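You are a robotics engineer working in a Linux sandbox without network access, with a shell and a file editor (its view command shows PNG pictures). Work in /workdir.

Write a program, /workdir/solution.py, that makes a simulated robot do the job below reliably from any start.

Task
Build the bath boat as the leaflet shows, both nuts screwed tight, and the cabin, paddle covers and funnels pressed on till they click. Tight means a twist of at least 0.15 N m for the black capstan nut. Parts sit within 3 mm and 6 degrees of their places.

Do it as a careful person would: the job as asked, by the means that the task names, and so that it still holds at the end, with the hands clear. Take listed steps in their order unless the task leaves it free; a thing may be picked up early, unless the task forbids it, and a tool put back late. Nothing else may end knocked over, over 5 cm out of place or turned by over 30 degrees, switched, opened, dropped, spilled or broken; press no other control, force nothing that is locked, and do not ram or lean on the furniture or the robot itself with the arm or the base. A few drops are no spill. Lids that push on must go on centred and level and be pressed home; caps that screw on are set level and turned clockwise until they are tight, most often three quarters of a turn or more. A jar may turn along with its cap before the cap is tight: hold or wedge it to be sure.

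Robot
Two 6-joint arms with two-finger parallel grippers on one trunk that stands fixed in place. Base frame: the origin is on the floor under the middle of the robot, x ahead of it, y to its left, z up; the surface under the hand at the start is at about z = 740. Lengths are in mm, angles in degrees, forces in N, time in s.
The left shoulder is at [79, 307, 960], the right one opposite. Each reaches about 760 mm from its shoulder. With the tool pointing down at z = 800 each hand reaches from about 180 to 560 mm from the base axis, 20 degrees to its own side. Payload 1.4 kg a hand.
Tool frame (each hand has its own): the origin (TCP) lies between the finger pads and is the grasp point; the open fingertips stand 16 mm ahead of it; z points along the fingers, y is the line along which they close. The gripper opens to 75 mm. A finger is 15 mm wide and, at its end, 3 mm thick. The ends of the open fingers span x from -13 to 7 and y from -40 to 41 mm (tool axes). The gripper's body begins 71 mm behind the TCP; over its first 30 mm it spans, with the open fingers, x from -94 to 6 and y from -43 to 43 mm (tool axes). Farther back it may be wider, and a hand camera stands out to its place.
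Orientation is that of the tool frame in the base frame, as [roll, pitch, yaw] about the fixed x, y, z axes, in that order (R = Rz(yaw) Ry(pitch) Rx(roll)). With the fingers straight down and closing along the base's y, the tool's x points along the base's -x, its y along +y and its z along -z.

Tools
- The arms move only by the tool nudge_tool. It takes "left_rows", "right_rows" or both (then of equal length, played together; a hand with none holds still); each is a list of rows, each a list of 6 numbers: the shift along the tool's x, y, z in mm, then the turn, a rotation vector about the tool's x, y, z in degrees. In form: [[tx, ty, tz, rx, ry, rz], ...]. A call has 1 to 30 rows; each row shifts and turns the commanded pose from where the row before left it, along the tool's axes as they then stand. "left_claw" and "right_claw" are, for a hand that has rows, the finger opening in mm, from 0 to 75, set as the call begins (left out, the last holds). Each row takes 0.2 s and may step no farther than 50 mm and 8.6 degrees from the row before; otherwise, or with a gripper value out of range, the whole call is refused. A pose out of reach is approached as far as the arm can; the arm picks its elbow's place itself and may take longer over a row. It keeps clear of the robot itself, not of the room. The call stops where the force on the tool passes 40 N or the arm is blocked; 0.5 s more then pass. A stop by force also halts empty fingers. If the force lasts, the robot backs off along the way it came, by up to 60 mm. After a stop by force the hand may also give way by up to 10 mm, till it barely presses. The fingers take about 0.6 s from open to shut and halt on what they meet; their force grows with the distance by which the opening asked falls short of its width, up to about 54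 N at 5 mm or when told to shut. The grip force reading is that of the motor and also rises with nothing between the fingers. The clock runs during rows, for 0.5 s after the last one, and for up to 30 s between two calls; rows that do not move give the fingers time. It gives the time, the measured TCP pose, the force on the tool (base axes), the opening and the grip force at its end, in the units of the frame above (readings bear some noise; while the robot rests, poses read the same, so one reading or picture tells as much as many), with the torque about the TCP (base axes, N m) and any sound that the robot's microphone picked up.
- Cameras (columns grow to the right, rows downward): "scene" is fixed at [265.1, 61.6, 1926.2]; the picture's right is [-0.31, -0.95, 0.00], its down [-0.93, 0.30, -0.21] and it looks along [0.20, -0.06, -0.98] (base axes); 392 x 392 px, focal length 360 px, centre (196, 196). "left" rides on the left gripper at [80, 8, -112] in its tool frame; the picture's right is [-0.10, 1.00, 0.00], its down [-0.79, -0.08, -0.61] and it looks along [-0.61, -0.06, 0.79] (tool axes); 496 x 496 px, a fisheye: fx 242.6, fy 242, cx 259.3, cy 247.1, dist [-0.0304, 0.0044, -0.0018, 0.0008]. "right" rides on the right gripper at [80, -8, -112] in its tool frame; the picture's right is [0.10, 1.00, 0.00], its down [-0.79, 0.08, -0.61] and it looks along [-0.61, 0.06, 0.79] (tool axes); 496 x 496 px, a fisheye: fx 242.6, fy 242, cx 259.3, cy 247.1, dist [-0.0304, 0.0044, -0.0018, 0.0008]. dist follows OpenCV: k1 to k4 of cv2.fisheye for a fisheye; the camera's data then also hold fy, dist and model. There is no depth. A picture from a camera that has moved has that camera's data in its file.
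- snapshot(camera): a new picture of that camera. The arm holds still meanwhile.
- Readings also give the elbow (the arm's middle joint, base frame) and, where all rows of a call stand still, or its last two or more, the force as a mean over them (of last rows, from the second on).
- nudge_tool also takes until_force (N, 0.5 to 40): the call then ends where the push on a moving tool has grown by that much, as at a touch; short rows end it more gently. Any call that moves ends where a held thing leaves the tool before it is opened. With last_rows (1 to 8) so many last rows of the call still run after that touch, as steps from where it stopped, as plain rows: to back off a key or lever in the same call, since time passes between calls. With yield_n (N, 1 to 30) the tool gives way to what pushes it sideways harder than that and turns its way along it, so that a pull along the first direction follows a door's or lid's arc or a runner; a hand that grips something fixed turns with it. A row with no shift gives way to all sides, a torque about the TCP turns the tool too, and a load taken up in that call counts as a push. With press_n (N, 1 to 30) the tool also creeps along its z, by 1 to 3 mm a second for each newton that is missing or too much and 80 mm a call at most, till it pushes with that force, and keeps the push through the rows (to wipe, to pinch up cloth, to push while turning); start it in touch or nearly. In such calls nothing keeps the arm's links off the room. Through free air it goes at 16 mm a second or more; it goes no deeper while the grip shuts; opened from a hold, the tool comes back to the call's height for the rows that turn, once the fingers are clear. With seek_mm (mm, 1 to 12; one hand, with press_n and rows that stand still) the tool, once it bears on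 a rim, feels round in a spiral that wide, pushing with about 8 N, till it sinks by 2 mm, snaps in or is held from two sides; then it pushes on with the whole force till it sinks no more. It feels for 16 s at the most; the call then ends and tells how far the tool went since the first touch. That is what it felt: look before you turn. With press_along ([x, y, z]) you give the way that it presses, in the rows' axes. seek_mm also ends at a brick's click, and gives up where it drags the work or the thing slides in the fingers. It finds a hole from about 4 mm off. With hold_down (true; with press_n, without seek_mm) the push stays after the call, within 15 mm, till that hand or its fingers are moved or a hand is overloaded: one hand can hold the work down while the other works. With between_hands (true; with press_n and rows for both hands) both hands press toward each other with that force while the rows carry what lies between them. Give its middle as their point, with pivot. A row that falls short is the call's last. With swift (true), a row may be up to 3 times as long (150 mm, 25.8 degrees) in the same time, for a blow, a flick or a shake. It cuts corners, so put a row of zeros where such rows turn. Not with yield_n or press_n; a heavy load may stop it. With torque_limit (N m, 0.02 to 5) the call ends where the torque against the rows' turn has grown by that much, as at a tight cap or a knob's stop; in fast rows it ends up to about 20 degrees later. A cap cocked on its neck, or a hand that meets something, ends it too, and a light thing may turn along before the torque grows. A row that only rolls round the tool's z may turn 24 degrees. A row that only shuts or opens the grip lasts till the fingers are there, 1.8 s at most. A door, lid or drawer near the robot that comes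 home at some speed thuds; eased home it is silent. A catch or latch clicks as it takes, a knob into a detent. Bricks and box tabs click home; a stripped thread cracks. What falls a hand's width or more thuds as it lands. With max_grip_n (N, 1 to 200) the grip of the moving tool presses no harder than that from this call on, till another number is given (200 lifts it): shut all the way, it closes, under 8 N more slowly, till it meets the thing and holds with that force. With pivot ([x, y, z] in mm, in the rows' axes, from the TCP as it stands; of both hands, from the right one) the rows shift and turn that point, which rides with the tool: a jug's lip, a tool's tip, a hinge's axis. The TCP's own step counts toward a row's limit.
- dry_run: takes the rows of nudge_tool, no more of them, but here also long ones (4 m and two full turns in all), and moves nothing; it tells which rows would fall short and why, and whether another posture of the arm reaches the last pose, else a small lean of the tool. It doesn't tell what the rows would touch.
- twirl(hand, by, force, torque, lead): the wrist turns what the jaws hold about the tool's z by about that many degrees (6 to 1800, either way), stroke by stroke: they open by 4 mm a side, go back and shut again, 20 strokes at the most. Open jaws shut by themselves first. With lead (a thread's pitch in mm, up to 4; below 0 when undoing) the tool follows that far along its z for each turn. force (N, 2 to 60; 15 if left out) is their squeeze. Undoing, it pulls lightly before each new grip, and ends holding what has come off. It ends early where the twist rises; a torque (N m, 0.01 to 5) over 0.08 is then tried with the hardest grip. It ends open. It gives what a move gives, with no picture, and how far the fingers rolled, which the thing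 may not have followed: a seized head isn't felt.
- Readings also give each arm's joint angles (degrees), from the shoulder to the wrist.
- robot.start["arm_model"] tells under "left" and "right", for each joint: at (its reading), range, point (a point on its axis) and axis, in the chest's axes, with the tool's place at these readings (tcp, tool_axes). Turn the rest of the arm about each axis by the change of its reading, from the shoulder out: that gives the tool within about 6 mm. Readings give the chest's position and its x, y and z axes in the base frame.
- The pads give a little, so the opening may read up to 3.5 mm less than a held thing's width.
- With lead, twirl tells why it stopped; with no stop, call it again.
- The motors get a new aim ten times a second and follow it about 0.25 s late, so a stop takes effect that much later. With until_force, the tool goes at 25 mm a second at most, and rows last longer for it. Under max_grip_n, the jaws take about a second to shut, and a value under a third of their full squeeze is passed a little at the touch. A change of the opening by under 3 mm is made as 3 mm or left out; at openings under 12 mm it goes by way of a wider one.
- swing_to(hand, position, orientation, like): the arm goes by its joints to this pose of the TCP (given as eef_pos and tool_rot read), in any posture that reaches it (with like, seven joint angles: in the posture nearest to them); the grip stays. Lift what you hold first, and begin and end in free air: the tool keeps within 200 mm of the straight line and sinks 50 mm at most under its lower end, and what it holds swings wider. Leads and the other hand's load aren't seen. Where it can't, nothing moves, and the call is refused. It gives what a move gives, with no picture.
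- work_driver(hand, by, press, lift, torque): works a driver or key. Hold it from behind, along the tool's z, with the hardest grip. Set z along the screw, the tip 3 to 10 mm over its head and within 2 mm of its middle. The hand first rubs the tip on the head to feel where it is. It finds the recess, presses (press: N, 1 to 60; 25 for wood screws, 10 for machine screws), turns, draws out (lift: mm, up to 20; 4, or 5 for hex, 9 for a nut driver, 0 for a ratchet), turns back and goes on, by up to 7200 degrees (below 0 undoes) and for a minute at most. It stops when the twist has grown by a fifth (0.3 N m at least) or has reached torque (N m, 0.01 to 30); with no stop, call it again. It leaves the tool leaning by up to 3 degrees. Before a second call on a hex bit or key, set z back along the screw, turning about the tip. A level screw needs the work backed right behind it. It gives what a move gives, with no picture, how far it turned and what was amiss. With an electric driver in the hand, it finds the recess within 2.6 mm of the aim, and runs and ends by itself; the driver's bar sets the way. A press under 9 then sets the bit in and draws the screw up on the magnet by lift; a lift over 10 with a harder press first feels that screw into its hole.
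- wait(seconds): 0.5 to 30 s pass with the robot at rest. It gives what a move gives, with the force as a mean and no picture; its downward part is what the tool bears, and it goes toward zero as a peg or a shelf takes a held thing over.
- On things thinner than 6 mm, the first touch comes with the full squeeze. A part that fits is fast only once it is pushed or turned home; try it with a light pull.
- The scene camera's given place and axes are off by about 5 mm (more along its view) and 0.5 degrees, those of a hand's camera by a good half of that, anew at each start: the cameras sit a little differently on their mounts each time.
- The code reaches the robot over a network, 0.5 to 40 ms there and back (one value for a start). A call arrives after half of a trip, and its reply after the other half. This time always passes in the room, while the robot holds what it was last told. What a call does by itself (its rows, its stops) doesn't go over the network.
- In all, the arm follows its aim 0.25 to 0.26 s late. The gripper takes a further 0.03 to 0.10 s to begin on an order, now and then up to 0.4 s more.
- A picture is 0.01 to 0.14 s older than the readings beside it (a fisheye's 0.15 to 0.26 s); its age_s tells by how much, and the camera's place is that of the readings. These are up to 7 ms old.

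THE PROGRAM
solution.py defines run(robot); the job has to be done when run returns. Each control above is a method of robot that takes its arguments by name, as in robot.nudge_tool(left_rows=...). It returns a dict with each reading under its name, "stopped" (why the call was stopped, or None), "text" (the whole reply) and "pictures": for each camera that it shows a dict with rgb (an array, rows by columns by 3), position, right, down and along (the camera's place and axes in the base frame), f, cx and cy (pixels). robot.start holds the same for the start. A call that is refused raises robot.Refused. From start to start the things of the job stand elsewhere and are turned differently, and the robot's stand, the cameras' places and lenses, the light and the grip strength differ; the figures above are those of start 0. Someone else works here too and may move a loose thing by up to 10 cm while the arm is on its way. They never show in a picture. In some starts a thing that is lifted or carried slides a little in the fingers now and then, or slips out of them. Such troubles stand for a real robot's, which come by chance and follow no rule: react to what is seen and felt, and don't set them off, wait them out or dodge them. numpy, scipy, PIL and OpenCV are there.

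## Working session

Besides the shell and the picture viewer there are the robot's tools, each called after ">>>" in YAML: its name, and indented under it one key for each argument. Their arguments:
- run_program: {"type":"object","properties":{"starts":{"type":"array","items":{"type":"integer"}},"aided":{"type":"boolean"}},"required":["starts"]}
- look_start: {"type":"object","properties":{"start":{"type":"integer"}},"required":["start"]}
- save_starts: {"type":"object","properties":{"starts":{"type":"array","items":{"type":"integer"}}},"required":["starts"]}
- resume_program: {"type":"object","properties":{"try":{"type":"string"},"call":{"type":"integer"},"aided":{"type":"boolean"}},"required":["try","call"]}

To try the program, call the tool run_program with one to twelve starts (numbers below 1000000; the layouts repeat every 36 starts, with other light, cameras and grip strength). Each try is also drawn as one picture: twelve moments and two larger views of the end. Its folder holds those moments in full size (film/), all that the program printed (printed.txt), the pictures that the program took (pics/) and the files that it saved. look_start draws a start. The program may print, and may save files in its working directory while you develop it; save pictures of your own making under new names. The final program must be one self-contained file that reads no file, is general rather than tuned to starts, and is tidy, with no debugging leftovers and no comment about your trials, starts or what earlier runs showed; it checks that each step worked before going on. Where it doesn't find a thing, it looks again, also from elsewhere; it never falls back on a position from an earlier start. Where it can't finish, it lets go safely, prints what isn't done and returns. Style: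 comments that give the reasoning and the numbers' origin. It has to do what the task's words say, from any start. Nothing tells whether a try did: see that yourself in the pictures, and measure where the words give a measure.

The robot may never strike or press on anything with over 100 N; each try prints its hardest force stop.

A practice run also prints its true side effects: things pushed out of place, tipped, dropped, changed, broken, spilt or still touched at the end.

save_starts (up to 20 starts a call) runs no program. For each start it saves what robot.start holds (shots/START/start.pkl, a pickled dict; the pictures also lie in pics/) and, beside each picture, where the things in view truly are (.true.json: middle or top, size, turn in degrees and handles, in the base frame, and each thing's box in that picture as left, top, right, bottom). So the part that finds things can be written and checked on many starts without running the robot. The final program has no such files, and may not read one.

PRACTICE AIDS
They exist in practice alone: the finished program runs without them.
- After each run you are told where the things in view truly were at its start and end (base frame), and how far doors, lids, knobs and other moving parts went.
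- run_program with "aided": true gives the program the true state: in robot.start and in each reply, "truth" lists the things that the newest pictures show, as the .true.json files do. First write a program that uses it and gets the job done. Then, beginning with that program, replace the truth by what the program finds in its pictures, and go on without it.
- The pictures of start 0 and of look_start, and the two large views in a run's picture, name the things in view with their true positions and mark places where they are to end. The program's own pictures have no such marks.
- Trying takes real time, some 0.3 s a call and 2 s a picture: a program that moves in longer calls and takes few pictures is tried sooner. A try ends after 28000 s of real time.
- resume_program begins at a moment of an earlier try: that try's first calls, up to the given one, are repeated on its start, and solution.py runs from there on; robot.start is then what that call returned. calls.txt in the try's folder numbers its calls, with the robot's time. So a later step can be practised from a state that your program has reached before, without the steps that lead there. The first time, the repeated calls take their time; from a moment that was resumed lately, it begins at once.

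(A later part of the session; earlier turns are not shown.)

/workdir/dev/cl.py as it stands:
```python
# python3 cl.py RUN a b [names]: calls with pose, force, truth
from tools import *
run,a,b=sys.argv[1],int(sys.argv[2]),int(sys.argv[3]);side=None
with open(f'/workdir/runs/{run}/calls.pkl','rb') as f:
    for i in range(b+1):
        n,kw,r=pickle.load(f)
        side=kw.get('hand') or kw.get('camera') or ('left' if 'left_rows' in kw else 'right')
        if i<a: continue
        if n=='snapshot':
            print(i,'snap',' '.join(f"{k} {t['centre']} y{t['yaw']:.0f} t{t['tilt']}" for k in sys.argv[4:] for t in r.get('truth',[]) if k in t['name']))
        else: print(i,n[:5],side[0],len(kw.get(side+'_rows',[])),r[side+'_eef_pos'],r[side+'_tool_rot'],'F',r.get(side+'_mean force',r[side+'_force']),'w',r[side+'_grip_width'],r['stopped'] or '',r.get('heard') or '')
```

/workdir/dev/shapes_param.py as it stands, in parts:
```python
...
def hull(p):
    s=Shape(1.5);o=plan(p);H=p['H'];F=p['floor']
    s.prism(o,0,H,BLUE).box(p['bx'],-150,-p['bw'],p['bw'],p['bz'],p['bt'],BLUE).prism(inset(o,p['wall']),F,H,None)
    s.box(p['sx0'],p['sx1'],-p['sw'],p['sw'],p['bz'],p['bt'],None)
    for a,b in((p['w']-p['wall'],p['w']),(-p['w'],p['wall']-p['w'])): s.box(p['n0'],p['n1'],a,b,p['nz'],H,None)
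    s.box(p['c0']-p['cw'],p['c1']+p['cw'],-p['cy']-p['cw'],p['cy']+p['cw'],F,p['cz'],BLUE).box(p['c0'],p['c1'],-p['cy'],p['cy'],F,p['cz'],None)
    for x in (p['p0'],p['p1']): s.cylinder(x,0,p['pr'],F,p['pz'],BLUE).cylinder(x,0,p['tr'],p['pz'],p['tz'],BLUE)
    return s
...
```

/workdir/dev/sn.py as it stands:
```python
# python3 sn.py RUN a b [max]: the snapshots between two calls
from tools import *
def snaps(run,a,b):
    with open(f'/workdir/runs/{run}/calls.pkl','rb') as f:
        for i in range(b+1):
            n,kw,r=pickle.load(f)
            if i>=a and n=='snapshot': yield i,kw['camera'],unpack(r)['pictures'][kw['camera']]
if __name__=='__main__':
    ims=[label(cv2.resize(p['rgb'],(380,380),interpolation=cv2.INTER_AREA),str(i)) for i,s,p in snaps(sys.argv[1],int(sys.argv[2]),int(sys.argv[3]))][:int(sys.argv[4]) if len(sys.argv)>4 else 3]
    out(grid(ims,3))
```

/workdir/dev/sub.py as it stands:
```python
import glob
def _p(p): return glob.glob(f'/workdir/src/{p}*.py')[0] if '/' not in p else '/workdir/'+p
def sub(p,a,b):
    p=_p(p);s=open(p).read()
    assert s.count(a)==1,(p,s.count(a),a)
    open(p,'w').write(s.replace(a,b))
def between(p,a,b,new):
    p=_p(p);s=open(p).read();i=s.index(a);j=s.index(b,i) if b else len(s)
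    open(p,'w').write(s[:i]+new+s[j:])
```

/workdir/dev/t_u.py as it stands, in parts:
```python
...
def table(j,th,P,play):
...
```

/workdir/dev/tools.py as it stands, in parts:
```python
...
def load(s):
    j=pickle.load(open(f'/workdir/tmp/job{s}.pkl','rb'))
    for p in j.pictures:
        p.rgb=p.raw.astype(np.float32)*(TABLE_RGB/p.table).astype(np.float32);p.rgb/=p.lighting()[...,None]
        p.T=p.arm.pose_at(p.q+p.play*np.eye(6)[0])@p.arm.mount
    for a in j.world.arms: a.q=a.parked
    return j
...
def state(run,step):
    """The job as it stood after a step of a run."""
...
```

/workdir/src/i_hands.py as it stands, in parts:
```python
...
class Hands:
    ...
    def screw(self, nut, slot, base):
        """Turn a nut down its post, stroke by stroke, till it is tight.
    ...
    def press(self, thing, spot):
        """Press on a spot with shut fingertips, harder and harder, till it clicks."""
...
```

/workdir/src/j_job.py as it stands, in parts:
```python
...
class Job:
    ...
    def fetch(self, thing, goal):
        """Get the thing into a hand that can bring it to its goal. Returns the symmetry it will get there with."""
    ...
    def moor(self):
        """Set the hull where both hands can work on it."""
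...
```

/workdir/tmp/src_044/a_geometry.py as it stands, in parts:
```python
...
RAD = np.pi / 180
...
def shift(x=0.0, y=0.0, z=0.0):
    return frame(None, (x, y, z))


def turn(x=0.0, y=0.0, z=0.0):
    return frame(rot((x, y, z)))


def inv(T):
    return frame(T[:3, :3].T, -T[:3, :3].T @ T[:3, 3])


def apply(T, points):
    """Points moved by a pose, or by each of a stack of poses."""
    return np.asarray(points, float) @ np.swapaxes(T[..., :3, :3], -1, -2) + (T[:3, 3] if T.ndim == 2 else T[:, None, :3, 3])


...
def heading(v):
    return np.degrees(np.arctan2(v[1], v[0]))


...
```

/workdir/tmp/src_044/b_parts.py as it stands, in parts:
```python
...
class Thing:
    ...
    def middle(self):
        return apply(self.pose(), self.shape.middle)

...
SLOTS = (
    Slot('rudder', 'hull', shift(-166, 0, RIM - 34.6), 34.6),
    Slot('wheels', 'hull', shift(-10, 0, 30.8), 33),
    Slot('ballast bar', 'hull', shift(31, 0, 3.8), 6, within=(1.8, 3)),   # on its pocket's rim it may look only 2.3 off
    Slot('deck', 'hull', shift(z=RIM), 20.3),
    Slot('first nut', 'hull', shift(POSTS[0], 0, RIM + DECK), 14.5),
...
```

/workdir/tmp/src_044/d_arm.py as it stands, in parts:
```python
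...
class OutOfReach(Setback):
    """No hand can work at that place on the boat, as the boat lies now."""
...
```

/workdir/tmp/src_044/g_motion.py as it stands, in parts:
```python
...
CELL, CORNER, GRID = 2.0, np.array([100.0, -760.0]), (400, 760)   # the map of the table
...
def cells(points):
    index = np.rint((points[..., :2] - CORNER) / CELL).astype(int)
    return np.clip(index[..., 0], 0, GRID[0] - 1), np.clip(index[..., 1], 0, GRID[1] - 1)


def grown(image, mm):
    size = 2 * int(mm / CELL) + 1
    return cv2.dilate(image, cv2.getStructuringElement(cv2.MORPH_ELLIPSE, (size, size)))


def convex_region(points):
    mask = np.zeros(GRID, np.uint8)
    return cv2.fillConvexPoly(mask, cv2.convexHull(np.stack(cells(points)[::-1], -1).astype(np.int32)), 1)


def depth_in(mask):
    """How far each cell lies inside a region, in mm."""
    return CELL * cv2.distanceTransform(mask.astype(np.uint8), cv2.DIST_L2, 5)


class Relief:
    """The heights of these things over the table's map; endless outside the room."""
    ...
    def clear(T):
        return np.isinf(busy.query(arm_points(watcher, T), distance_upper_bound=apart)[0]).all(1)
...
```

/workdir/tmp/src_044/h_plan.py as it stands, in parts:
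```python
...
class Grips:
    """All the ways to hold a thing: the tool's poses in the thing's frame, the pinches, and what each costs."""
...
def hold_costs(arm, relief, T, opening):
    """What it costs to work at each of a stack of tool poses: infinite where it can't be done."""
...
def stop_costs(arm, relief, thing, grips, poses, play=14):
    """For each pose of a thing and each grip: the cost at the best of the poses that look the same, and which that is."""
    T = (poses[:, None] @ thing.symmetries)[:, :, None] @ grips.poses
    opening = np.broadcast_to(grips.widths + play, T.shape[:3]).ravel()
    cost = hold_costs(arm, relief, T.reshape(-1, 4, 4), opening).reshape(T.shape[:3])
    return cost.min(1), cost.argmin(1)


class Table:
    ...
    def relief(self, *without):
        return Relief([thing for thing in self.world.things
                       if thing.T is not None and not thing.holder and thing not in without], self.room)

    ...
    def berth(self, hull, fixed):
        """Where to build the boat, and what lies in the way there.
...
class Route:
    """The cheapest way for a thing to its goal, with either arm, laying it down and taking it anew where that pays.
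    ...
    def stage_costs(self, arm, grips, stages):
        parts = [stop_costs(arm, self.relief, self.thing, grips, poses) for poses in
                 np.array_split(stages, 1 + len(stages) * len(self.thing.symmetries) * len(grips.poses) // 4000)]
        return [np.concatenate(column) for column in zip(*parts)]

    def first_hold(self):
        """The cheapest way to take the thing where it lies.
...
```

View /workdir/tmp/m.png

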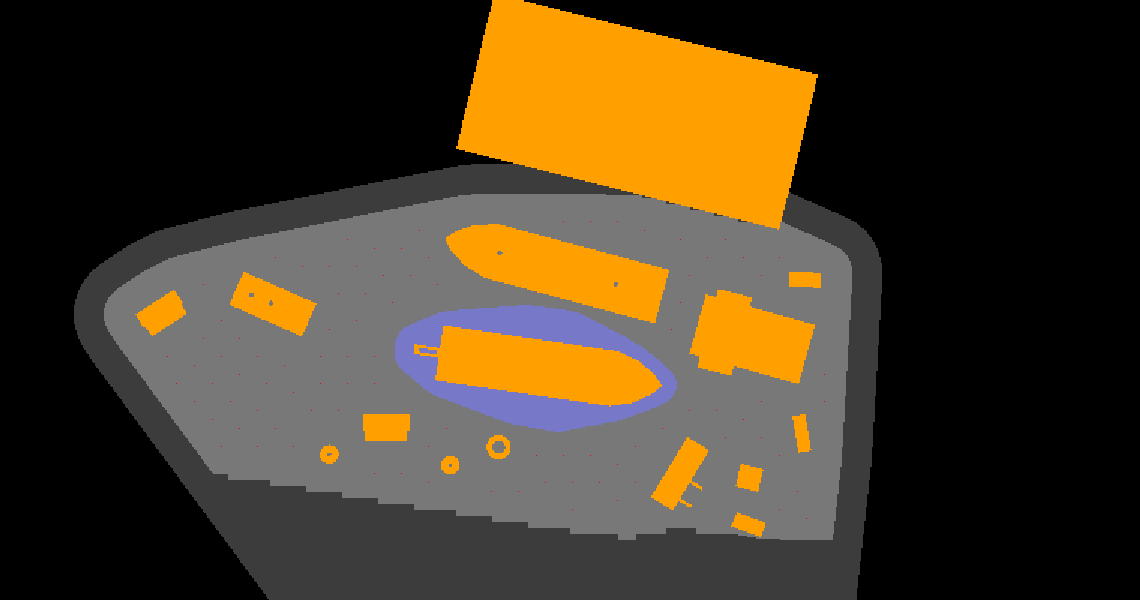

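```bash
cd /workdir/dev; export OMP_NUM_THREADS=1; cat > t1.py <<'E'
from tools import *
import time
job=state('044_start20',1)
thing=job.part['rudder'];hull=job.part['hull']
G=Grips(thing)
r=Route(job.table,thing,G,hull.T@SLOTS[0].T)
cost=np.array([r.stage_costs(a,G,r.stages)[0] for a in r.arms]).min((0,1))
ang=np.round(np.arctan2(G.poses[:,1,2],-G.poses[:,2,2])/RAD)
for a in np.unique(ang): print(a,(ang==a).sum(),(cost+G.costs)[ang==a].min().round(1),np.isfinite(r.remaining[0][ang==a]).sum(),end=' | ')
print()
ok=np.isfinite(cost)
g=SimpleNamespace(poses=G.poses[ok],widths=G.widths[ok],costs=G.costs[ok]);print(ok.sum())
room=np.ones(GRID,bool)
for yaw in (-120,-108,-98,-90,-78,-66):
    print('yaw',yaw,'   y=',list(range(280,40,-20)))
    for x in range(520,350,-20):
        row=''
        for y in range(280,40,-20):
            hull.T=shift(x,y,740)@turn(z=yaw)@shift(166,0,0)
            rel=Relief([hull],room)
            c=[(1.5*stop_costs(a,rel,thing,g,(hull.T@SLOTS[0].T)[None],8)[0][0]+g.costs+cost[ok]).min() for a in r.arms]
            row+=' '+'/'.join('%2d'%v if np.isfinite(v) else ' .' for v in c)
        print(x,row)
E
python3 t1.py | head -70
```

```text
-175.0 6 inf 0 | -170.0 6 inf 0 | -165.0 6 inf 0 | -160.0 6 inf 0 | -155.0 6 inf 0 | -150.0 6 inf 0 | -145.0 6 inf 0 | -140.0 6 inf 0 | -135.0 6 inf 0 | -130.0 6 2.8 0 | -125.0 6 2.3 0 | -120.0 6 1.0 0 | -115.0 6 0.8 0 | -110.0 6 0.7 0 | -105.0 6 0.6 0 | -100.0 6 0.5 0 | -95.0 6 0.4 0 | -90.0 6 0.3 0 | -85.0 6 0.3 0 | -80.0 6 0.0 0 | -75.0 6 0.3 0 | -70.0 6 0.4 0 | -65.0 6 0.4 0 | -60.0 6 0.5 0 | -55.0 6 0.7 0 | -50.0 6 0.8 0 | -45.0 6 1.0 0 | -40.0 6 2.2 1 | -35.0 6 2.7 1 | -30.0 6 3.8 1 | -25.0 6 inf 2 | -20.0 6 inf 2 | -15.0 6 inf 2 | -10.0 6 inf 4 | -5.0 6 inf 4 | 0.0 6 inf 4 | 5.0 6 inf 4 | 10.0 6 inf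 4 | 15.0 6 inf 2 | 20.0 6 inf 2 | 25.0 6 inf 2 | 30.0 6 inf 1 | 35.0 6 inf 1 | 40.0 6 inf 1 | 45.0 6 inf 0 | 50.0 6 inf 0 | 55.0 6 inf 0 | 60.0 6 1.0 0 | 65.0 6 0.9 0 | 70.0 6 0.9 0 | 75.0 6 0.8 0 | 80.0 6 0.8 0 | 85.0 6 0.8 0 | 90.0 6 0.8 0 | 95.0 6 0.9 0 | 100.0 6 1.0 0 | 105.0 6 1.1 0 | 110.0 6 inf 0 | 115.0 6 inf 0 | 120.0 6 inf 0 | 125.0 6 inf 0 | 130.0 6 inf 0 | 135.0 6 inf 0 | 140.0 6 inf 0 | 145.0 6 inf 0 | 150.0 6 inf 0 | 155.0 6 inf 0 | 160.0 6 inf 0 | 165.0 6 inf 0 | 170.0 6 inf 0 | 175.0 6 inf 0 | 180.0 6 inf 0 | 
95
yaw -120    y= [280, 260, 240, 220, 200, 180, 160, 140, 120, 100, 80, 60]
520   4/ .  4/ .  4/ .  4/ .  4/ .  4/ .  4/ .  4/ .  4/ .  4/ .  4/ .  4/ .
500   4/ .  4/ .  4/ .  4/ .  4/ .  4/ .  4/ .  4/ .  4/ .  4/ .  4/ .  4/ .
480   5/ .  5/ .  5/ .  5/ .  5/ .  5/ .  5/ .  4/ .  4/ .  4/ .  4/ .  4/ 5
460   5/ .  5/ .  5/ .  5/ .  5/ .  5/ .  5/ .  5/ .  5/ .  5/ .  4/ .  4/ 4
440   6/ .  6/ .  6/ .  6/ .  6/ .  6/ .  6/ .  6/ .  5/ .  5/ .  5/ 5  5/ 3
420   ./ .  ./ .  ./ .  ./ .  ./ .  ./ .  ./ .  ./ .  6/ .  6/ .  5/ 4  5/ 4
400   ./ .  ./ .  ./ .  ./ .  ./ .  ./ .  ./ .  ./ .  ./ .  ./ .  6/ 5  6/ 4
380   ./ .  ./ .  ./ .  ./ .  ./ .  ./ .  ./ .  ./ .  ./ .  ./ 7  ./ 6  7/ 5
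360   ./ .  ./ .  ./ .  ./ .  ./ .  ./ .  ./ .  ./ .  ./ .  ./ 9  ./ 8  ./ 8
yaw -108    y= [280, 260, 240, 220, 200, 180, 160, 140, 120, 100, 80, 60]
520   4/ .  4/ .  4/ .  4/ .  4/ .  4/ .  4/ .  4/ .  4/ .  4/ .  4/ 6  4/ 5
500   5/ .  5/ .  5/ .  5/ .  4/ .  4/ .  4/ .  4/ .  4/ .  4/ .  4/ 5  4/ 4
480   5/ .  5/ .  5/ .  5/ .  5/ .  5/ .  5/ .  5/ .  4/ 5  4/ 5  4/ 4  4/ 4
460   6/ .  6/ .  6/ .  6/ .  6/ .  6/ .  5/ .  5/ .  5/ 4  5/ 5  4/ 4  4/ 4
440   ./ .  ./ .  ./ .  ./ .  ./ .  ./ .  6/ .  6/ .  5/ 4  5/ 4  5/ 4  4/ 4
420   ./ .  ./ .  ./ .  ./ .  ./ .  ./ .  ./ .  ./ .  6/ 5  6/ 4  5/ 4  5/ 4
400   ./ .  ./ .  ./ .  ./ .  ./ .  ./ .  ./ .  ./ 8  ./ 5  7/ 5  6/ 5  6/ 5
380   ./ .  ./ .  ./ .  ./ .  ./ .  ./ .  ./ .  ./ 8  ./ 7  ./ 7  ./ 7  8/ 7
360   ./ .  ./ .  ./ .  ./ .  ./ .  ./ .  ./ .  ./10  ./10  ./10  ./10 12/10
yaw -98    y= [280, 260, 240, 220, 200, 180, 160, 140, 120, 100, 80, 60]
520   4/ .  4/ .  4/ .  4/ .  4/ .  4/ .  4/ .  4/ .  4/ 7  4/ 5  4/ 4  4/ 4
500   5/ .  5/ .  5/ .  5/ .  4/ .  4/ .  4/ .  4/ .  4/ 5  4/ 4  4/ 4  4/ 4
480   5/ .  5/ .  5/ .  5/ .  5/ .  5/ .  5/ .  4/ 6  4/ 5  4/ 4  4/ 4  4/ 4
460   6/ .  6/ .  6/ .  6/ .  6/ .  5/ .  5/ .  5/ 5  5/ 4  4/ 4  4/ 4  4/ 4
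440   ./ .  ./ .  ./ .  ./ .  ./ .  6/ .  6/ 6  5/ 5  5/ 4  5/ 4  4/ 4  4/ 4
420   ./ .  ./ .  ./ .  ./ .  ./ .  ./ .  ./ 5  6/ 4  6/ 4  5/ 4  5/ 4  4/ 4
400   ./ .  ./ .  ./ .  ./ .  ./ .  ./11  ./ 6  ./ 5  7/ 5  6/ 5  6/ 5  5/ 5
380   ./ .  ./ .  ./ .  ./ .  ./ .  ./10  ./ 7  ./ 7  ./ 7  9/ 7  8/ 7  8/ 7
360   ./ .  ./ .  ./ .  ./ .  ./ .  ./12  ./11  ./11  ./11  ./11 12/11 12/11
yaw -90    y= [280, 260, 240, 220, 200, 180, 160, 140, 120, 100, 80, 60]
520   4/ .  4/ .  4/ .  4/ .  4/ .  4/ .  4/ .  4/ 6  4/ 5  4/ 4  4/ 4  4/ 4
500   5/ .  5/ .  5/ .  4/ .  4/ .  4/ .  4/ .  4/ 5  4/ 4  4/ 4  4/ 4  4/ 4
480   5/ .  5/ .  5/ .  5/ .  5/ .  5/ .  4/ 6  4/ 5  4/ 4  4/ 4  4/ 4  4/ 4
460   ./ .  6/ .  6/ .  6/ .  5/ .  5/ .  5/ 5  5/ 4  4/ 4  4/ 4  4/ 4  4/ 4
440   ./ .  ./ .  ./ .  ./ .  6/ .  6/ 6  5/ 4  5/ 4  5/ 4  4/ 4  4/ 4  4/ 4
420   ./ .  ./ .  ./ .  ./ .  ./ .  ./ 5  6/ 4  6/ 4  5/ 4  5/ 4  4/ 4  4/ 4
400   ./ .  ./ .  ./ .  ./ .  ./ 7  ./ 5  ./ 5  7/ 5  6/ 5  6/ 5  5/ 5  5/ 5
380   ./ .  ./ .  ./ .  ./ .  ./ 9  ./ 7  ./ 7  ./ 7  9/ 7  8/ 7  7/ 7  7/ 7
360   ./ .  ./ .  ./ .  ./ .  ./11  ./10  ./10  ./10  ./10 12/10 11/10 10/10
yaw -78    y= [280, 260, 240, 220, 200, 180, 160, 140, 120, 100, 80, 60]
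520   4/ .  4/ .  4/ .  4/ .  4/ .  4/ .  4/ 5  4/ 5  4/ 4  4/ 4  4/ 4  4/ 4
500   5/ .  4/ .  4/ .  4/ .  4/ .  4/ 6  4/ 5  4/ 4  4/ 4  4/ 4  4/ 4  4/ 4
480   5/ .  5/ .  5/ .  5/ .  4/ 7  4/ 5  4/ 4  4/ 4  4/ 4  4/ 4  4/ 4  4/ 4
460   6/ .  6/ .  5/ .  5/ .  5/ 5  5/ 5  4/ 4  4/ 4  4/ 4  4/ 4  4/ 4  4/ 4
440   ./ .  ./ .  6/ .  6/ .  5/ 5  5/ 4  5/ 4  4/ 4  4/ 4  4/ 4  4/ 4  4/ 4
420   ./ .  ./ .  ./ .  ./ .  6/ 5  6/ 4  5/ 4  5/ 4  4/ 4  4/ 4  4/ 4  4/ 4
400   ./ .  ./ .  ./ .  ./ .  ./ 5  7/ 5  6/ 5  6/ 5  5/ 5  5/ 5  5/ 5  5/ 5
380   ./ .  ./ .  ./ .  ./ .  ./ 7  ./ 7  9/ 7  8/ 7  8/ 7  7/ 7  7/ 7  7/ 7
360   ./ .  ./ .  ./ .  ./ .  ./10  ./10  ./10 12/10 11/10 11/10 10/10 10/10
yaw -66    y= [280, 260, 240, 220, 200, 180, 160, 140, 120, 100, 80, 60]
520   4/ .  4/ .  4/ .  4/ .  4/ .  4/ 5  4/ 5  4/ 4  4/ 4  4/ 4  4/ 4  4/ 4
500   4/ .  4/ .  4/ .  4/ .  4/ 5  4/ 5  4/ 4  4/ 4  4/ 4  4/ 4  4/ 4  4/ 4
480   5/ .  4/ .  4/ .  4/ 6  4/ 5  4/ 4  4/ 4  4/ 4  4/ 4  4/ 4  4/ 4  4/ 4
460   5/ .  5/ .  5/ .  4/ 5  4/ 5  4/ 4  4/ 4  4/ 4  4/ 4  4/ 4  4/ 4  4/ 4
440   6/ .  5/ .  5/ .  5/ 5  4/ 4  4/ 4  4/ 4  4/ 4  4/ 4  4/ 4  4/ 4  4/ 4
420   ./ .  6/ .  6/ .  5/ 5  5/ 4  4/ 4  4/ 4  4/ 4  4/ 4  4/ 4  4/ 4  4/ 4
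400   ./ .  ./ .  ./ .  6/ 6  6/ 5  5/ 5  5/ 5  5/ 5  5/ 5  5/ 5  5/ 5  5/ 5
380   ./ .  ./ .  ./ .  ./ 8  8/ 6  7/ 6  6/ 6  6/ 6  6/ 6  6/ 6  6/ 6  6/ 6
360   ./ .  ./ .  ./ .  ./12  ./ 9 10/ 9 10/ 9  9/ 9  9/ 9  9/ 9  9/ 9  9/ 9
```

```bash
cd /workdir/dev; ls -t | head -70 | tr '\n' ' '; grep -l "first_hold" *.py; ls ../shots | tr '\n' ' '; ls -d ../runs/0{33,37,43,44}_* | sed 's/.*runs.//' | tr '\n' ' '
```

```text
t1.py tail_sab.py spy.py tail_steps.py t_r2.py t_bz.py last sb lf.py tail_tow.py t_d89.py t_bar2.py t_bar.py tools.py sn.py t_flip.py tail_skew.py t_f3.py t_f2.py t_r.py t_f.py t_q.py t_lh.py st.py t_lf.py hbias.py tr.py hp.py hs.py mv.py e9.py t2.py e8.py e7.py e6.py e5.py t_y.py e4.py e3.py hb.py t_st.py e2.py sub.py t_x.py t_w.py t_sv.py sv.py bt.py fs.py rw.py cg.py fg.py pk2.py lg t_v.py t_acc.py ed.py ds.py pk.py cl.py build.py t_ed.py t_sc.py t_u.py t_top.py tail_nut2.py __pycache__ tail_nut.py harness.py t_col.py t_d89.py
t_f.py
t_f3.py
t_q.py
t_r2.py
tail_sab.py
0 1 10 11 12 13 14 15 16 17 18 19 2 3 4 5 6 7 8 9 033_start72 033_start73 033_start74 033_start75 033_start76 033_start77 033_start78 033_start79 033_start80 033_start81 033_start82 033_start83 037_start108 037_start109 037_start110 037_start115 037_start118 037_start85 037_start86 037_start87 037_start88 037_start89 037_start90 037_start91 043_start111 043_start112 043_start113 043_start114 043_start116 043_start117 043_start119 043_start120 043_start124 043_start125 043_start154 043_start91 044_start113 044_start114 044_start116 044_start20 044_start21 044_start22 044_start23 044_start24 044_start25 044_start54 
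```

```bash
cd /workdir/dev; export OMP_NUM_THREADS=1; cat > t1.py <<'E'
from tools import *
import glob
runs={}
for d in sorted(glob.glob('../runs/0[34][3-7]_start*/state0.pkl')):
    r=d.split('/')[2]
    if r[:3] in('033','037','043','044'): runs[int(r.split('start')[1])%36]=r
ims=[]
for k in sorted(runs):
    job=state(runs[k],0);h=job.part['hull'];j1=state(runs[k],1);m=j1.moored
    print(k,runs[k],h.T[:2,3].round(),round(heading(h.T[:,0])),'->',m[:2,3].round(),round(heading(m[:,0])),'stern',apply(m,(-166,0,0))[:2].round())
    img=np.zeros(GRID+(3,),np.uint8);img[job.table.room]=60;img[job.table.ground]=(120,120,120);img[job.table.relief().height>740]=(0,160,255);img[Relief([h],job.table.room).height>740]=(255,100,0)
    img=cv2.resize(img[::-1,::-1][50:],None,fx=.4,fy=.4,interpolation=cv2.INTER_AREA);cv2.putText(img,str(k),(3,15),0,.5,(255,255,255));ims.append(img)
ims+=[ims[0]*0]*(-len(ims)%4)
cv2.imwrite('../tmp/m.png',np.vstack([np.hstack(ims[i:i+4]) for i in range(0,len(ims),4)]))
pickle.dump(runs,open('../tmp/layout_runs.pkl','wb'))
E
python3 t1.py | head -70
```

```text
0 037_start108 [457. -75.] 123 -> [409.  12.] 78 stern [ 376. -150.]
1 037_start109 [382. 151.] -86 -> [386.  -1.] -96 stern [404. 164.]
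2 037_start110 [303.  52.] 83 -> [387.  12.] 90 stern [ 387. -154.]
3 043_start111 [350. 129.] 71 -> [401.  37.] 84 stern [ 384. -128.]
4 043_start112 [471. 135.] 98 -> [394.  13.] 84 stern [ 377. -152.]
5 044_start113 [433.  65.] -100 -> [402. -13.] -90 stern [403. 153.]
6 044_start114 [496.  28.] -93 -> [395.  -0.] -84 stern [378. 165.]
7 037_start115 [482.  55.] -94 -> [394. -24.] -84 stern [377. 141.]
8 044_start116 [588.  13.] -79 -> [410. -12.] -84 stern [394. 153.]
9 043_start117 [420. -20.] -95 -> [384. -13.] -102 stern [419. 150.]
10 043_start154 [365. -76.] -87 -> [386.   1.] -96 stern [403. 166.]
11 043_start119 [ 470. -105.] 45 -> [394.  13.] 84 stern [ 378. -152.]
12 043_start120 [407. 126.] -88 -> [403. -12.] -84 stern [385. 153.]
13 037_start85 [400.  95.] -91 -> [393.  -0.] -84 stern [376. 165.]
14 037_start86 [389. -70.] -93 -> [386. -25.] -96 stern [403. 140.]
15 037_start87 [504.  42.] -97 -> [386. -36.] -108 stern [438. 122.]
16 043_start124 [510. 146.] 102 -> [386. -48.] 120 stern [ 470. -191.]
17 043_start125 [556. -99.] -93 -> [402. -33.] -84 stern [383. 132.]
18 044_start54 [ 388. -137.] -98 -> [ 388. -137.] -98 stern [411.  28.]
19 043_start91 [550. -82.] -98 -> [410. -12.] -84 stern [392. 153.]
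20 044_start20 [407.  25.] -98 -> [407.  25.] -98 stern [431. 189.]
21 044_start21 [445.  27.] 91 -> [395.   9.] 96 stern [ 411. -156.]
22 044_start22 [403. -89.] -99 -> [395. -35.] -96 stern [413. 130.]
23 044_start23 [482.  26.] -79 -> [401. -11.] -90 stern [401. 155.]
24 044_start24 [404. 121.] 48 -> [393.  61.] 84 stern [ 376. -104.]
25 044_start25 [556.  96.] -97 -> [394. -11.] -90 stern [393. 155.]
```

View /workdir/tmp/m.png

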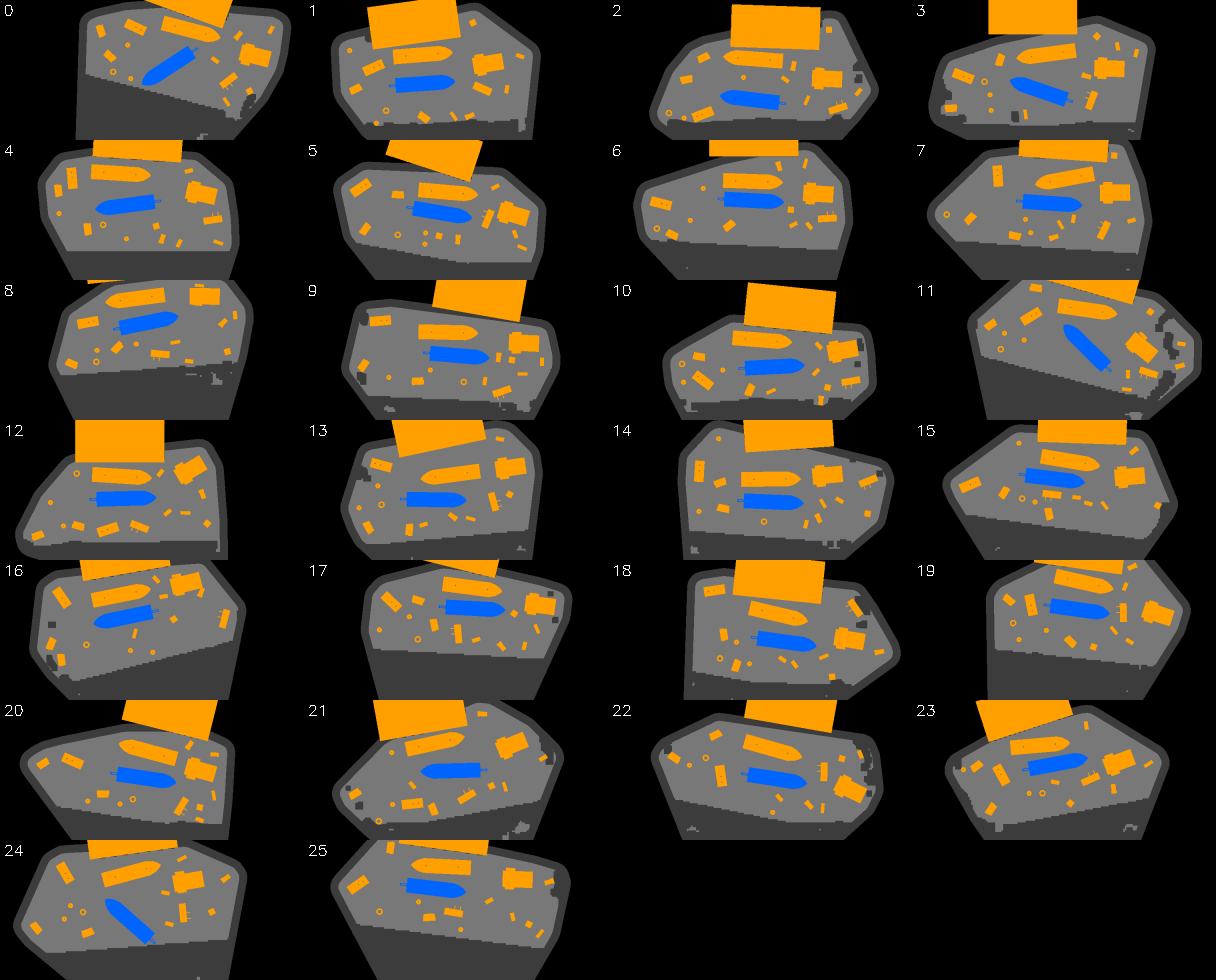

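```bash
cd /workdir/dev; export OMP_NUM_THREADS=1; cat > e1.py <<'E'
from sub import sub, between
sub('h_plan', """        gaps = np.array([distance[cells(apply(T, envelope))].min(1) for distance in distances])
        blocking =""", """        # The rudder lies flat and has to be stood up, so the hand that hangs it leans abeam by about 45 degrees.
        leaning = [T @ SLOTS[0].T @ shift(z=43) @ turn(x=lean) @ turn(z=roll) @ shift(z=-8) for lean in (135, -135) for roll in (90, -90)]
        relief = self.relief(hull)
        cost += np.clip(np.min([hold_costs(arm, relief, hand, 35) for arm in self.world.arms for hand in leaning], axis=0), 2, 20)
        gaps = np.array([distance[cells(apply(T, envelope))].min(1) for distance in distances])
        blocking =""")
sub('h_plan', """        if goal is not None and not thing.holder and np.isinf(self.remaining.min()):
            raise OutOfReach(f'no hand can bring the {thing.name} to its place')
""", "")
sub('h_plan', """                self.remaining = np.minimum(self.remaining, (cost + self.onward[:, None]).min(1, initial=np.inf))
""", """                self.remaining = np.minimum(self.remaining, (cost + self.onward[:, None]).min(1, initial=np.inf))
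        if not thing.holder and np.isinf(self.onward).all() and np.isinf(self.first_hold().cost):
            raise OutOfReach(f'no hand can bring the {thing.name} to its place')
""")
E
python3 e1.py; cat > t1.py <<'E'
from tools import *
import time
runs=pickle.load(open('../tmp/layout_runs.pkl','rb'))
for k in sorted(runs):
    job=state(runs[k],0);h=job.part['hull'];m=state(runs[k],1).moored
    t=time.time();b,bl=job.table.berth(h,[job.part[n] for n in('holder','leaflet','deck')]);t=time.time()-t
    s='stay' if b is None else ''
    b=h.T if b is None else b
    rel=job.table.relief(h)
    hc=[min(hold_costs(a,rel,(T@SLOTS[0].T@shift(z=43)@turn(x=l)@turn(z=r)@shift(z=-8))[None],35)[0] for a in job.world.arms for l in(135,-135) for r in(90,-90)) for T in(m,b)]
    print(k,m[:2,3].round(),round(heading(m[:,0])),'->',b[:2,3].round(),round(heading(b[:,0])),s,np.round(hc,1),[x.name for x in bl],round(t,1))
E
python3 t1.py
```

```text
0 [409.  12.] 78 -> [418.  12.] 84  [3.9 2.5] ['second nut'] 1.2
1 [386.  -1.] -96 -> [386.   0.] -96  [2.7 2.7] ['cabin'] 1.1
2 [387.  12.] 90 -> [386.  36.] 96  [3.1 2.4] ['first nut', 'first funnel'] 1.0
3 [401.  37.] 84 -> [394.  48.] 90  [3.3 2.7] ['rudder'] 1.1
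4 [394.  13.] 84 -> [402.  12.] 90  [3.9 2.4] ['wheelhouse'] 1.1
5 [402. -13.] -90 -> [402. -12.] -90  [2.4 2.4] ['cabin'] 1.1
6 [395.  -0.] -84 -> [402.   0.] -90  [3.8 2.4] ['green cover'] 1.1
7 [394. -24.] -84 -> [410. -24.] -90  [3.8 2.2] ['first funnel', 'ballast bar'] 1.1
8 [410. -12.] -84 -> [410. -12.] -84  [2.7 2.8] ['cabin'] 1.1
9 [384. -13.] -102 -> [420. -20.] -95 stay [4.2 2.3] [] 1.1
10 [386.   1.] -96 -> [386.   0.] -96  [3.1 3. ] [] 1.1
11 [394.  13.] 84 -> [402.  12.] 90  [3.8 2.3] [] 1.1
12 [403. -12.] -84 -> [410. -24.] -90  [3.2 2.2] [] 1.1
13 [393.  -0.] -84 -> [402.   0.] -90  [4.  2.4] ['rudder'] 1.1
14 [386. -25.] -96 -> [386. -24.] -96  [2.4 2.4] [] 1.1
15 [386. -36.] -108 -> [418. -12.] -90  [inf 2.2] ['cabin', 'second nut', 'first funnel', 'second funnel'] 1.1
16 [386. -48.] 120 -> [386. -48.] 120  [2.6 2.7] ['second nut'] 1.1
17 [402. -33.] -84 -> [402. -36.] -84  [3.4 3.3] ['cabin', 'second funnel'] 1.1
18 [ 388. -137.] -98 -> [ 388. -137.] -98 stay [2.2 2.2] [] 1.1
19 [410. -12.] -84 -> [410. -12.] -84  [2.9 2.8] ['green cover', 'second nut'] 1.1
20 [407.  25.] -98 -> [394. -12.] -96  [inf 2.3] [] 1.1
21 [395.   9.] 96 -> [418.  24.] 90  [2.3 2.2] [] 1.0
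22 [395. -35.] -96 -> [394. -36.] -96  [2.2 2.2] [] 1.0
23 [401. -11.] -90 -> [394. -12.] -96  [2.4 2.2] ['cabin', 'second funnel'] 1.0
24 [393.  61.] 84 -> [386. -60.] 120  [3.9 2.8] ['cabin', 'second funnel'] 1.1
25 [394. -11.] -90 -> [402. -12.] -90  [2.7 2.4] ['cabin', 'green cover', 'second nut'] 1.0
```

```bash
cd /workdir/dev; export OMP_NUM_THREADS=1; cat > e1.py <<'E'
from sub import sub, between
sub('h_plan', """        relief = self.relief(hull)
        cost += np.clip(np.min([hold_costs(arm, relief, hand, 35) for arm in self.world.arms for hand in leaning], axis=0), 2, 20)
""", """        relief = Relief([thing for thing in others if thing in fixed], self.room)
        cost += np.clip(np.min([hold_costs(arm, relief, hand, 35) for arm in self.world.arms for hand in leaning], axis=0), 3.6, 20)
""")
E
python3 e1.py; cat > dry.py <<'E'
"""Offline dry build: plans every step on a layout, moved to another layout's stand."""
from tools import *
import time,sys
runs=pickle.load(open('../tmp/layout_runs.pkl','rb'))
class Fine(Exception): pass
def make(a,b):
    job=state(runs[a],0)
    if a!=b:
        M=state(runs[b],0).part['leaflet'].T@inv(job.part['leaflet'].T)
        for t in job.things: t.T=M@t.T
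        tb=job.table;i,j=np.mgrid[:GRID[0],:GRID[1]]
        P=apply(inv(M),np.stack([CORNER[0]+CELL*i,CORNER[1]+CELL*j,0*i+740.],-1).reshape(-1,3))
        corners=np.vstack([apply(t.T,t.shape.corners) for t in job.things if t.name!='leaflet'])
        tb.room=grown(convex_region(np.vstack([corners]+[x.shoulder for x in job.world.arms])),80)>0
        tb.ground=tb.ground[cells(P)].reshape(GRID)&(depth_in(tb.room)>40)
    return job
def extent(job):
    P=np.array([t.middle() for t in job.things if t.pinches])
    d=np.min([np.linalg.norm((P-a.shoulder)[:,:2],axis=1) for a in job.world.arms],0)
    return P[:,0].min(),d.min(),d.max()
def dry(job,verbose=False):
    H=job.hands;log=[]
    def pick(thing,hold):
        a=hold.arm;thing.holder=a;a.held=thing;thing.T=inv(hold.pose);a.planned=hold;log.append(f'{a.side[0]}{hold.cost:.0f}'+(f's{hold.skew}' if hold.skew else ''))
    def put(thing,T): thing.holder.held=None;thing.holder=None;thing.T=T
    def drag(things,arm,touch,way):
        log.append('tow')
        for t in things: t.T=shift(*.85*way)@t.T;t.lost=False
    def fine(*a,**k): raise Fine
    H.pick,H.put_down,H.drag,H.use=pick,put,drag,fine
    out=[];bad=[]
    try: job.moor()
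    except Setback as e:
        bad.append(f'moor: {e} {log}')
        for a in job.world.arms:
            if a.held: return out,bad
    for t in job.things: t.lost=False
    h=job.part['hull'].T;out.append(f'moor{h[:2,3].round()}{heading(h[:,0]):.0f}:'+','.join(log))
    for s in SLOTS:
        log.clear();t,b=job.part[s.part],job.part[s.base];at=t.middle()[:2].round()
        try: job.fetch(t,b.T@s.T)
        except Setback as e: bad.append(f'{s.part} {at}: {e} {log}')
        if t.holder: put(t,t.T)
        t.T=b.T@s.T;t.lost=False;job.boat.append(t)
        try:
            if s.screws: H.screw(t,s,b)
            if s.spot: H.press(t,s.spot)
        except Fine: pass
        except Setback as e: bad.append(f'{s.part}: {e}')
        if verbose or len(log)>3 or 'tow' in log or any('s' in l for l in log) or log and int(log[0][1:].split('s')[0])>17: out.append(f'{s.part}{at}:'+','.join(log))
    return out,bad
if __name__=='__main__':
    import io,contextlib
    rng=np.random.default_rng(int(sys.argv[1]));n=0
    while n<int(sys.argv[2]):
        a,b=rng.integers(26,size=2);job=make(a,b);e=extent(job)
        if e[0]<150 or e[1]<120 or e[2]>690: continue
        n+=1;t=time.time()
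        with contextlib.redirect_stdout(io.StringIO()): out,bad=dry(job)
        print(a,b,np.round(e),round(time.time()-t),' '.join(out),*['\n   BAD '+x for x in bad],flush=True)
E
python3 - <<'E'
from dry import *
print([tuple(np.round(extent(make(a,a))).astype(int).tolist()) for a in range(26)])
E
(python3 dry.py 1 30 > ../tmp/dry1.txt 2>&1 &) ; (python3 dry.py 2 30 > ../tmp/dry2.txt 2>&1 &); cd ..; dev/lg 044_114 9 "sightings| see " | cut -c1-160 | head -90
```

```text
[(290, 241, 660), (183, 156, 661), (209, 168, 592), (227, 198, 573), (282, 229, 595), (261, 203, 545), (326, 300, 641), (312, 265, 663), (381, 331, 681), (233, 185, 545), (196, 136, 524), (252, 193, 718), (221, 207, 542), (250, 202, 648), (278, 228, 652), (330, 326, 628), (300, 283, 699), (367, 312, 638), (215, 167, 591), (365, 333, 706), (200, 152, 557), (193, 158, 690), (237, 198, 570), (253, 203, 640), (335, 276, 663), (330, 296, 701)]
== 9 green cover call 664
 pick green cover left at [448 273] lean 20 w 56.0 skew 0 cost 4.5 call 664
 held: span 55.4 pinch [0.8 -0.2 11.2] planned [0 0 11] turned [-0.1 0.4 0.1]
 insert green cover lean 20 call 675
 vantage 80 [94 442] 0.92 237 177
 aside [-8 -0.8 0] [1 1 1 -1 1 -1]
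 hover [0 0] [-0.8 -0.3 3.5] [-0 -0.5 -0.2] [-0.2 -0.4 0.6]
 down [0.2 -0.9 0.8] [-0 -0.1 3]
 hover [0 0] [-0.6 0.8 1.9] [0.1 0.2 -0.1] [-0.8 0.4 0.7]
 down [-0.1 0.6 0.5] [-0.5 0.3 2.6]
 hover [0 0] [-0.4 -0.2 3.3] [-0.1 0.3 0.1] [0.1 -0.1 0.9]
 down [0.3 -0.7 1.7] [-0.1 -0.3 6.2]
 hover [0.2 0] [0.3 -0.7 4.1] [-0.1 -0 0.2] [0.1 -0.1 1]
 down [1.2 -1 1.4] [-0.4 0.2 5.3]
 hover [0.2 0.2] [0.3 0.2 4.3] [-0.1 -0 -0] [-0.2 0 0.8]
 down [0.8 0.2 1.5] [-0.5 -0.3 5.6]
 hover [0 0.2] [-0.1 -0.7 3.9] [-0.2 0.1 0.1] [-0.4 0.2 0.9]
 down [0.4 -0.8 1.6] [-0.8 0.5 5.7]
 hover [0 0.2] [-0.5 0.9 1.6] [0.2 0.2 -0] [-0.3 -0.1 0.1]
 down [0.5 0.3 0.7] [-0.4 0.3 3.2]
 hover [0.2 0.2] [0.5 -1 3.8] [-0.2 -0.1 -0.2] [-0.5 0.1 0.9]
 down [0.4 -0 1.3] [-0.4 0.4 4]
 hover [0.2 0.2] [0.2 0.3 3.4] [0.2 0.3 0.1] [-0.5 0.3 0.4]
 down [1.1 -0.2 1.4] [-0.9 0.3 5.3]
 hover [1 0.2] [1.2 0.4 3.8] [0.1 0 -0.1] [0.2 -0.2 0.8]
 down [2.2 0.1 2.2] [-0.5 0.2 5.4]
 hover [0 0] [0.7 -1.5 4.3] [-0.2 -0 0.3] [-0.3 -0.4 0.8]
 down [0.3 -1 1.4] [-1 0.4 4.6]
 hover [0 0] [0 -0.7 3] [-0.2 0 -0.1] [0.1 -0.3 0.3]
 down [0 0.1 2.1] [-0.2 -0.5 6.7]
 hover [0.5 1] [0.7 1.7 2.9] [0.1 0.1 -0.1] [-0.2 -0.2 0.5]
 down [1.5 1.1 1.1] [-0.8 -0.1 3.6]
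 hover [-0.2 0.2] [-1.2 0.2 3.2] [-0 0.1 0.1] [0.1 -0.8 0.6]
 down [-0.3 -0.4 1.1] [-0.9 0.5 4]
 hover [0 0.2] [1 0.2 3.2] [0.1 -0.1 -0.2] [-0.1 -0.3 0.8]
 down [0.6 0.8 1.5] [-0.4 -0.2 4.5]
 hover [-0.2 0.2] [0.5 0.3 2.7] [0.2 0.1 0.1] [0.1 -0.3 0.4]
 down [0.7 0.6 -2.6] [-0.6 -0.3 2.4]
 home [0.7 0.6 7.6] [-0.7 -0.3 6.4]
 home [1 0.7 8.7] [-1.5 0.7 10.3]
 there [0.6 0.4 6.5] [0 0.1 -0.1] [0.4 -0.5 3.3]
 hover [-0.2 0.2] [0.3 0.9 3.6] [-0.1 -0.4 0.3] [-0.1 -0.5 0.7]
 down [0.7 0.8 1.2] [-0.5 -0.2 4.6]
 hover [-1 -1] [-1.2 -1 3.2] [-0 -0.1 -0] [0.1 -0.4 1]
 down [-0.6 -1.1 2.1] [-0.4 -0 5.5]
 hover [-0.2 0.2] [-0.9 1.5 2] [0.1 0.1 -0.1] [0.1 -0.2 0.7]
 down [0 0.9 0.8] [0.1 -0.2 3.5]
 hover [-0.2 0.2] [0.2 0.6 3.1] [0.1 -0 -0] [-0.2 0.2 0.8]
 down [0.5 0.5 1.5] [-0.4 -0.3 4.5]
Setback: the green cover does not go on.
 insert green cover lean 19 call 772
 vantage 80 [108 438] 0.91 237 177
 aside [-8 -0.8 0] [1 1 1 -1 1 -1]
 hover [-0.2 0] [-0.6 1 3.3] [0 -0.1 0.1] [-0 -0.4 0.8]
 down [0.1 0.7 1.5] [-0.1 0.2 5.3]
 hover [-0.2 0] [-0.8 0.1 2.8] [0.2 0 -0] [-0 0 0.5]
 down [0.1 -0.3 1.2] [-0.3 -0.1 4.1]
 hover [0 0] [0 -0.6 3.7] [-0 -0.1 -0.2] [-0.1 -0.5 0.7]
 down [0.2 -0.8 1.8] [-0.2 -0.3 5.4]
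 hover [0 0] [-0.2 -0.6 4.1] [-0.1 -0.1 -0.1] [-0.5 -0.8 1]
 down [-0.6 0.6 1.4] [-1.2 1.4 4.1]
 hover [0 0.2] [0.1 -0.4 3.1] [0.2 0 -0] [0 0 0.6]
 down [1.1 -0.3 1.3] [-0.6 0.5 5]
 hover [1 -0.2] [0.8 -0.4 2.1] [0.1 -0.2 -0.3] [0.1 -0.1 0.7]
 down [0.7 -0.3 1.5] [-0.3 0.1 4.2]
 hover [0 0.2] [-0.1 0.3 3] [0 0.2 -0.1] [-0.2 0.1 0.3]
 down [0.1 0.9 2.2] [0.2 -1 6.7]
 hover [1.5 -0.2] [1 -0.4 4.3] [0 0 0.1] [0.2 -0.2 0.9]
 down [1.1 -0.2 0.9] [-1.1 0.5 3.6]
 hover [-0.5 -1.5] [-1.3 -0.8 3] [0.1 0.1 0.1] [-0.2 -0.1 0.9]
 down [0.2 -1.7 2.1] [-0.2 0.9 5.5]
 hover [1 1] [0.5 1.7 1.6] [-0.1 0.1 -0.1] [0.2 -0.4 0.5]
 down [0.5 2 2.2] [-1.1 0.7 5.5]
 hover [-0.5 -1.5] [0.6 -2.6 4.1] [-0.2 -0.1 0.2] [-0.4 0.3 0.8]
 down [0.5 -1.9 2.2] [-0.3 0.2 5.3]
 hover [-0.5 -1.5] [0.4 -1.9 3.7] [-0.2 0 0.1] [-0.3 -0.3 0.9]
 down [0.3 -1.1 2.3] [-0.4 0.2 6]
 hover [1.2 1] [1.7 -0.1 3.8] [0.1 0.2 -0] [0.2 -0.1 0.8]
 down [2 0.1 2.8] [-0.9 0.2 7]
 hover [-0.5 -1.5] [-0.9 0 0.4] [0.2 -0.1 -0.1] [-0.3 -0.3 0.6]
 down [-0.4 -0.3 0.9] [-0.8 0.2 3.2]
 hover [-0.5 -1.5] [-0.4 -1.7 3.5] [-0.1 0.2 -0] [0 -0.5 0.8]
 down [-0.2 -1.3 2.4] [-0.5 0.3 6.5]
 hover [1.2 1] [0.7 0.4 3.3] [-0 0 0] [-0 -0.1 0.8]
 down [0.6 0.7 1.8] [-0.2 -0.8 5.5]
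 hover [-1.8 0.8] [-2.7 0.3 3] [-0.1 0.1 0.1] [-0.9 0.4 0.3]
 down [-1.1 -0.8 2.1] [-0.2 -0.9 5.4]
 hover [1.5 1] [2.5 1.3 3.5] [0 -0 0.1] [-0.1 -0.3 0.7]
 down [3 1.3 2.2] [0.1 0.1 5.9]
 hover [-1.5 0.8] [0.1 -0.1 4.7] [0 -0 0.2] [0.1 -0.3 0.8]
```

```bash
cd /workdir; dev/lg 044_114 9 "sightings| see |hover|down" | cut -c1-160 | sed -n 10,200p | grep -v "find rudder\|found at\|not where" | tail -32; cd dev; python3 cl.py 044_start114 684 700 green deck wheels cabin | cut -c1-260; python3 sn.py 044_start114 678 690 4
```

```text
Setback: the green cover does not go on.
 insert green cover lean 19 call 772
 vantage 80 [108 438] 0.91 237 177
 aside [-8 -0.8 0] [1 1 1 -1 1 -1]
Setback: the green cover does not go on.
Setback: something has displaced the rudder.
 put green cover at [424 284] lean 19 call 871
 pick rudder right at [478 -233] lean 22 w 27 skew 0 cost 12.5 call 889
 pick rudder left at [431 242] lean 13 w 27 skew 0 cost 14.3 call 912
 pick rudder right at [479 -232] lean 22 w 27 skew 0 cost 14.5 call 928
Setback: the fingers missed the rudder.
 pick rudder left at [427 251] lean 2 w 27 skew 0 cost 15.3 call 959
 pick rudder right at [362 -103] lean 2 w 27 skew 0 cost 12.1 call 979
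Setback: the rudder is nowhere to be seen.
 pick rudder left at [428 251] lean 13 w 27 skew 0 cost 16.3 call 1040
 pick rudder right at [482 -239] lean 8 w 27 skew 0 cost 15.0 call 1057
 pick rudder left at [432 243] lean 2 w 27 skew 0 cost 17.3 call 1080
 pick rudder right at [479 -232] lean 7 w 27 skew 0 cost 13.5 call 1094
 pick rudder right at [467 -222] lean 22 w 27 skew 0 cost 12.5 call 1119
Setback: the rudder is nowhere to be seen.
 pick rudder left at [427 251] lean 13 w 27 skew 0 cost 18.3 call 1176
 cpu 112 rss ['347', '327']
684 snap green [346.0, -1.0, 807.0] y-82 t0 deck [389.0, -6.0, 791.0] y-82 t0 wheels [389.0, 5.0, 771.0] y-82 t15 cabin [469.0, 496.0, 748.0] y76 t0 cabin [388.0, 0.0, 812.0] y-82 t0
685 nudge l 5 [354.1, 5.4, 817.8] [178.4, 18.8, -169.8] F [-0.04, -0.1, 2.99] w 55.4  
686 nudge l 10 [353.5, 7.0, 819.8] [177.8, 17.8, -169.8] F [-0.78, 0.41, 0.68] w 55.4  
687 snap green [347.0, 0.0, 805.0] y-82 t1 deck [389.0, -6.0, 791.0] y-82 t0 wheels [390.0, 5.0, 771.0] y-82 t15 cabin [469.0, 496.0, 748.0] y76 t0 cabin [388.0, 0.0, 812.0] y-82 t0
688 snap green [347.0, 0.0, 805.0] y-82 t1 deck [389.0, -6.0, 791.0] y-82 t0 wheels [390.0, 5.0, 771.0] y-82 t15 cabin [469.0, 496.0, 748.0] y76 t0 cabin [388.0, 0.0, 812.0] y-82 t0
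689 nudge l 5 [353.6, 6.4, 817.7] [177.8, 17.9, -169.8] F [-0.47, 0.35, 2.58] w 55.4  
690 nudge l 10 [353.9, 5.9, 821.4] [178.0, 17.6, -169.5] F [0.15, -0.05, 0.88] w 55.4  
691 snap green [347.0, -1.0, 807.0] y-82 t1 deck [389.0, -6.0, 791.0] y-82 t0 wheels [390.0, 5.0, 771.0] y-82 t15 cabin [469.0, 496.0, 748.0] y76 t0 cabin [388.0, 0.0, 812.0] y-82 t0
692 snap green [347.0, -1.0, 807.0] y-82 t1 deck [389.0, -6.0, 791.0] y-82 t0 wheels [390.0, 5.0, 771.0] y-82 t15 cabin [469.0, 496.0, 748.0] y76 t0 cabin [388.0, 0.0, 812.0] y-82 t0
693 nudge l 5 [354.2, 5.1, 817.7] [178.1, 17.7, -169.5] F [-0.06, -0.31, 6.22] w 55.4  
694 nudge l 10 [354.7, 5.5, 822.2] [178.0, 17.9, -169.4] F [0.06, -0.11, 0.98] w 55.4  
695 snap green [348.0, -2.0, 808.0] y-82 t1 deck [389.0, -6.0, 791.0] y-82 t0 wheels [390.0, 5.0, 771.0] y-82 t15 cabin [469.0, 496.0, 748.0] y76 t0 cabin [388.0, 0.0, 812.0] y-82 t0
696 snap green [348.0, -2.0, 808.0] y-82 t1 deck [389.0, -6.0, 791.0] y-82 t0 wheels [390.0, 5.0, 771.0] y-82 t15 cabin [469.0, 496.0, 748.0] y76 t0 cabin [388.0, 0.0, 812.0] y-82 t0
697 nudge l 5 [355.5, 5.1, 817.7] [178.0, 17.9, -169.5] F [-0.39, 0.17, 5.28] w 55.4  
698 nudge l 10 [354.6, 6.1, 822.2] [178.0, 17.9, -169.6] F [-0.25, 0.02, 0.82] w 55.4  
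699 snap green [348.0, -1.0, 808.0] y-82 t1 deck [389.0, -6.0, 791.0] y-82 t0 wheels [390.0, 5.0, 771.0] y-82 t15 cabin [469.0, 496.0, 748.0] y76 t0 cabin [388.0, 0.0, 812.0] y-82 t0
700 snap green [348.0, -1.0, 808.0] y-82 t1 deck [389.0, -6.0, 791.0] y-82 t0 wheels [390.0, 5.0, 771.0] y-82 t15 cabin [469.0, 496.0, 748.0] y76 t0 cabin [388.0, 0.0, 812.0] y-82 t0
```

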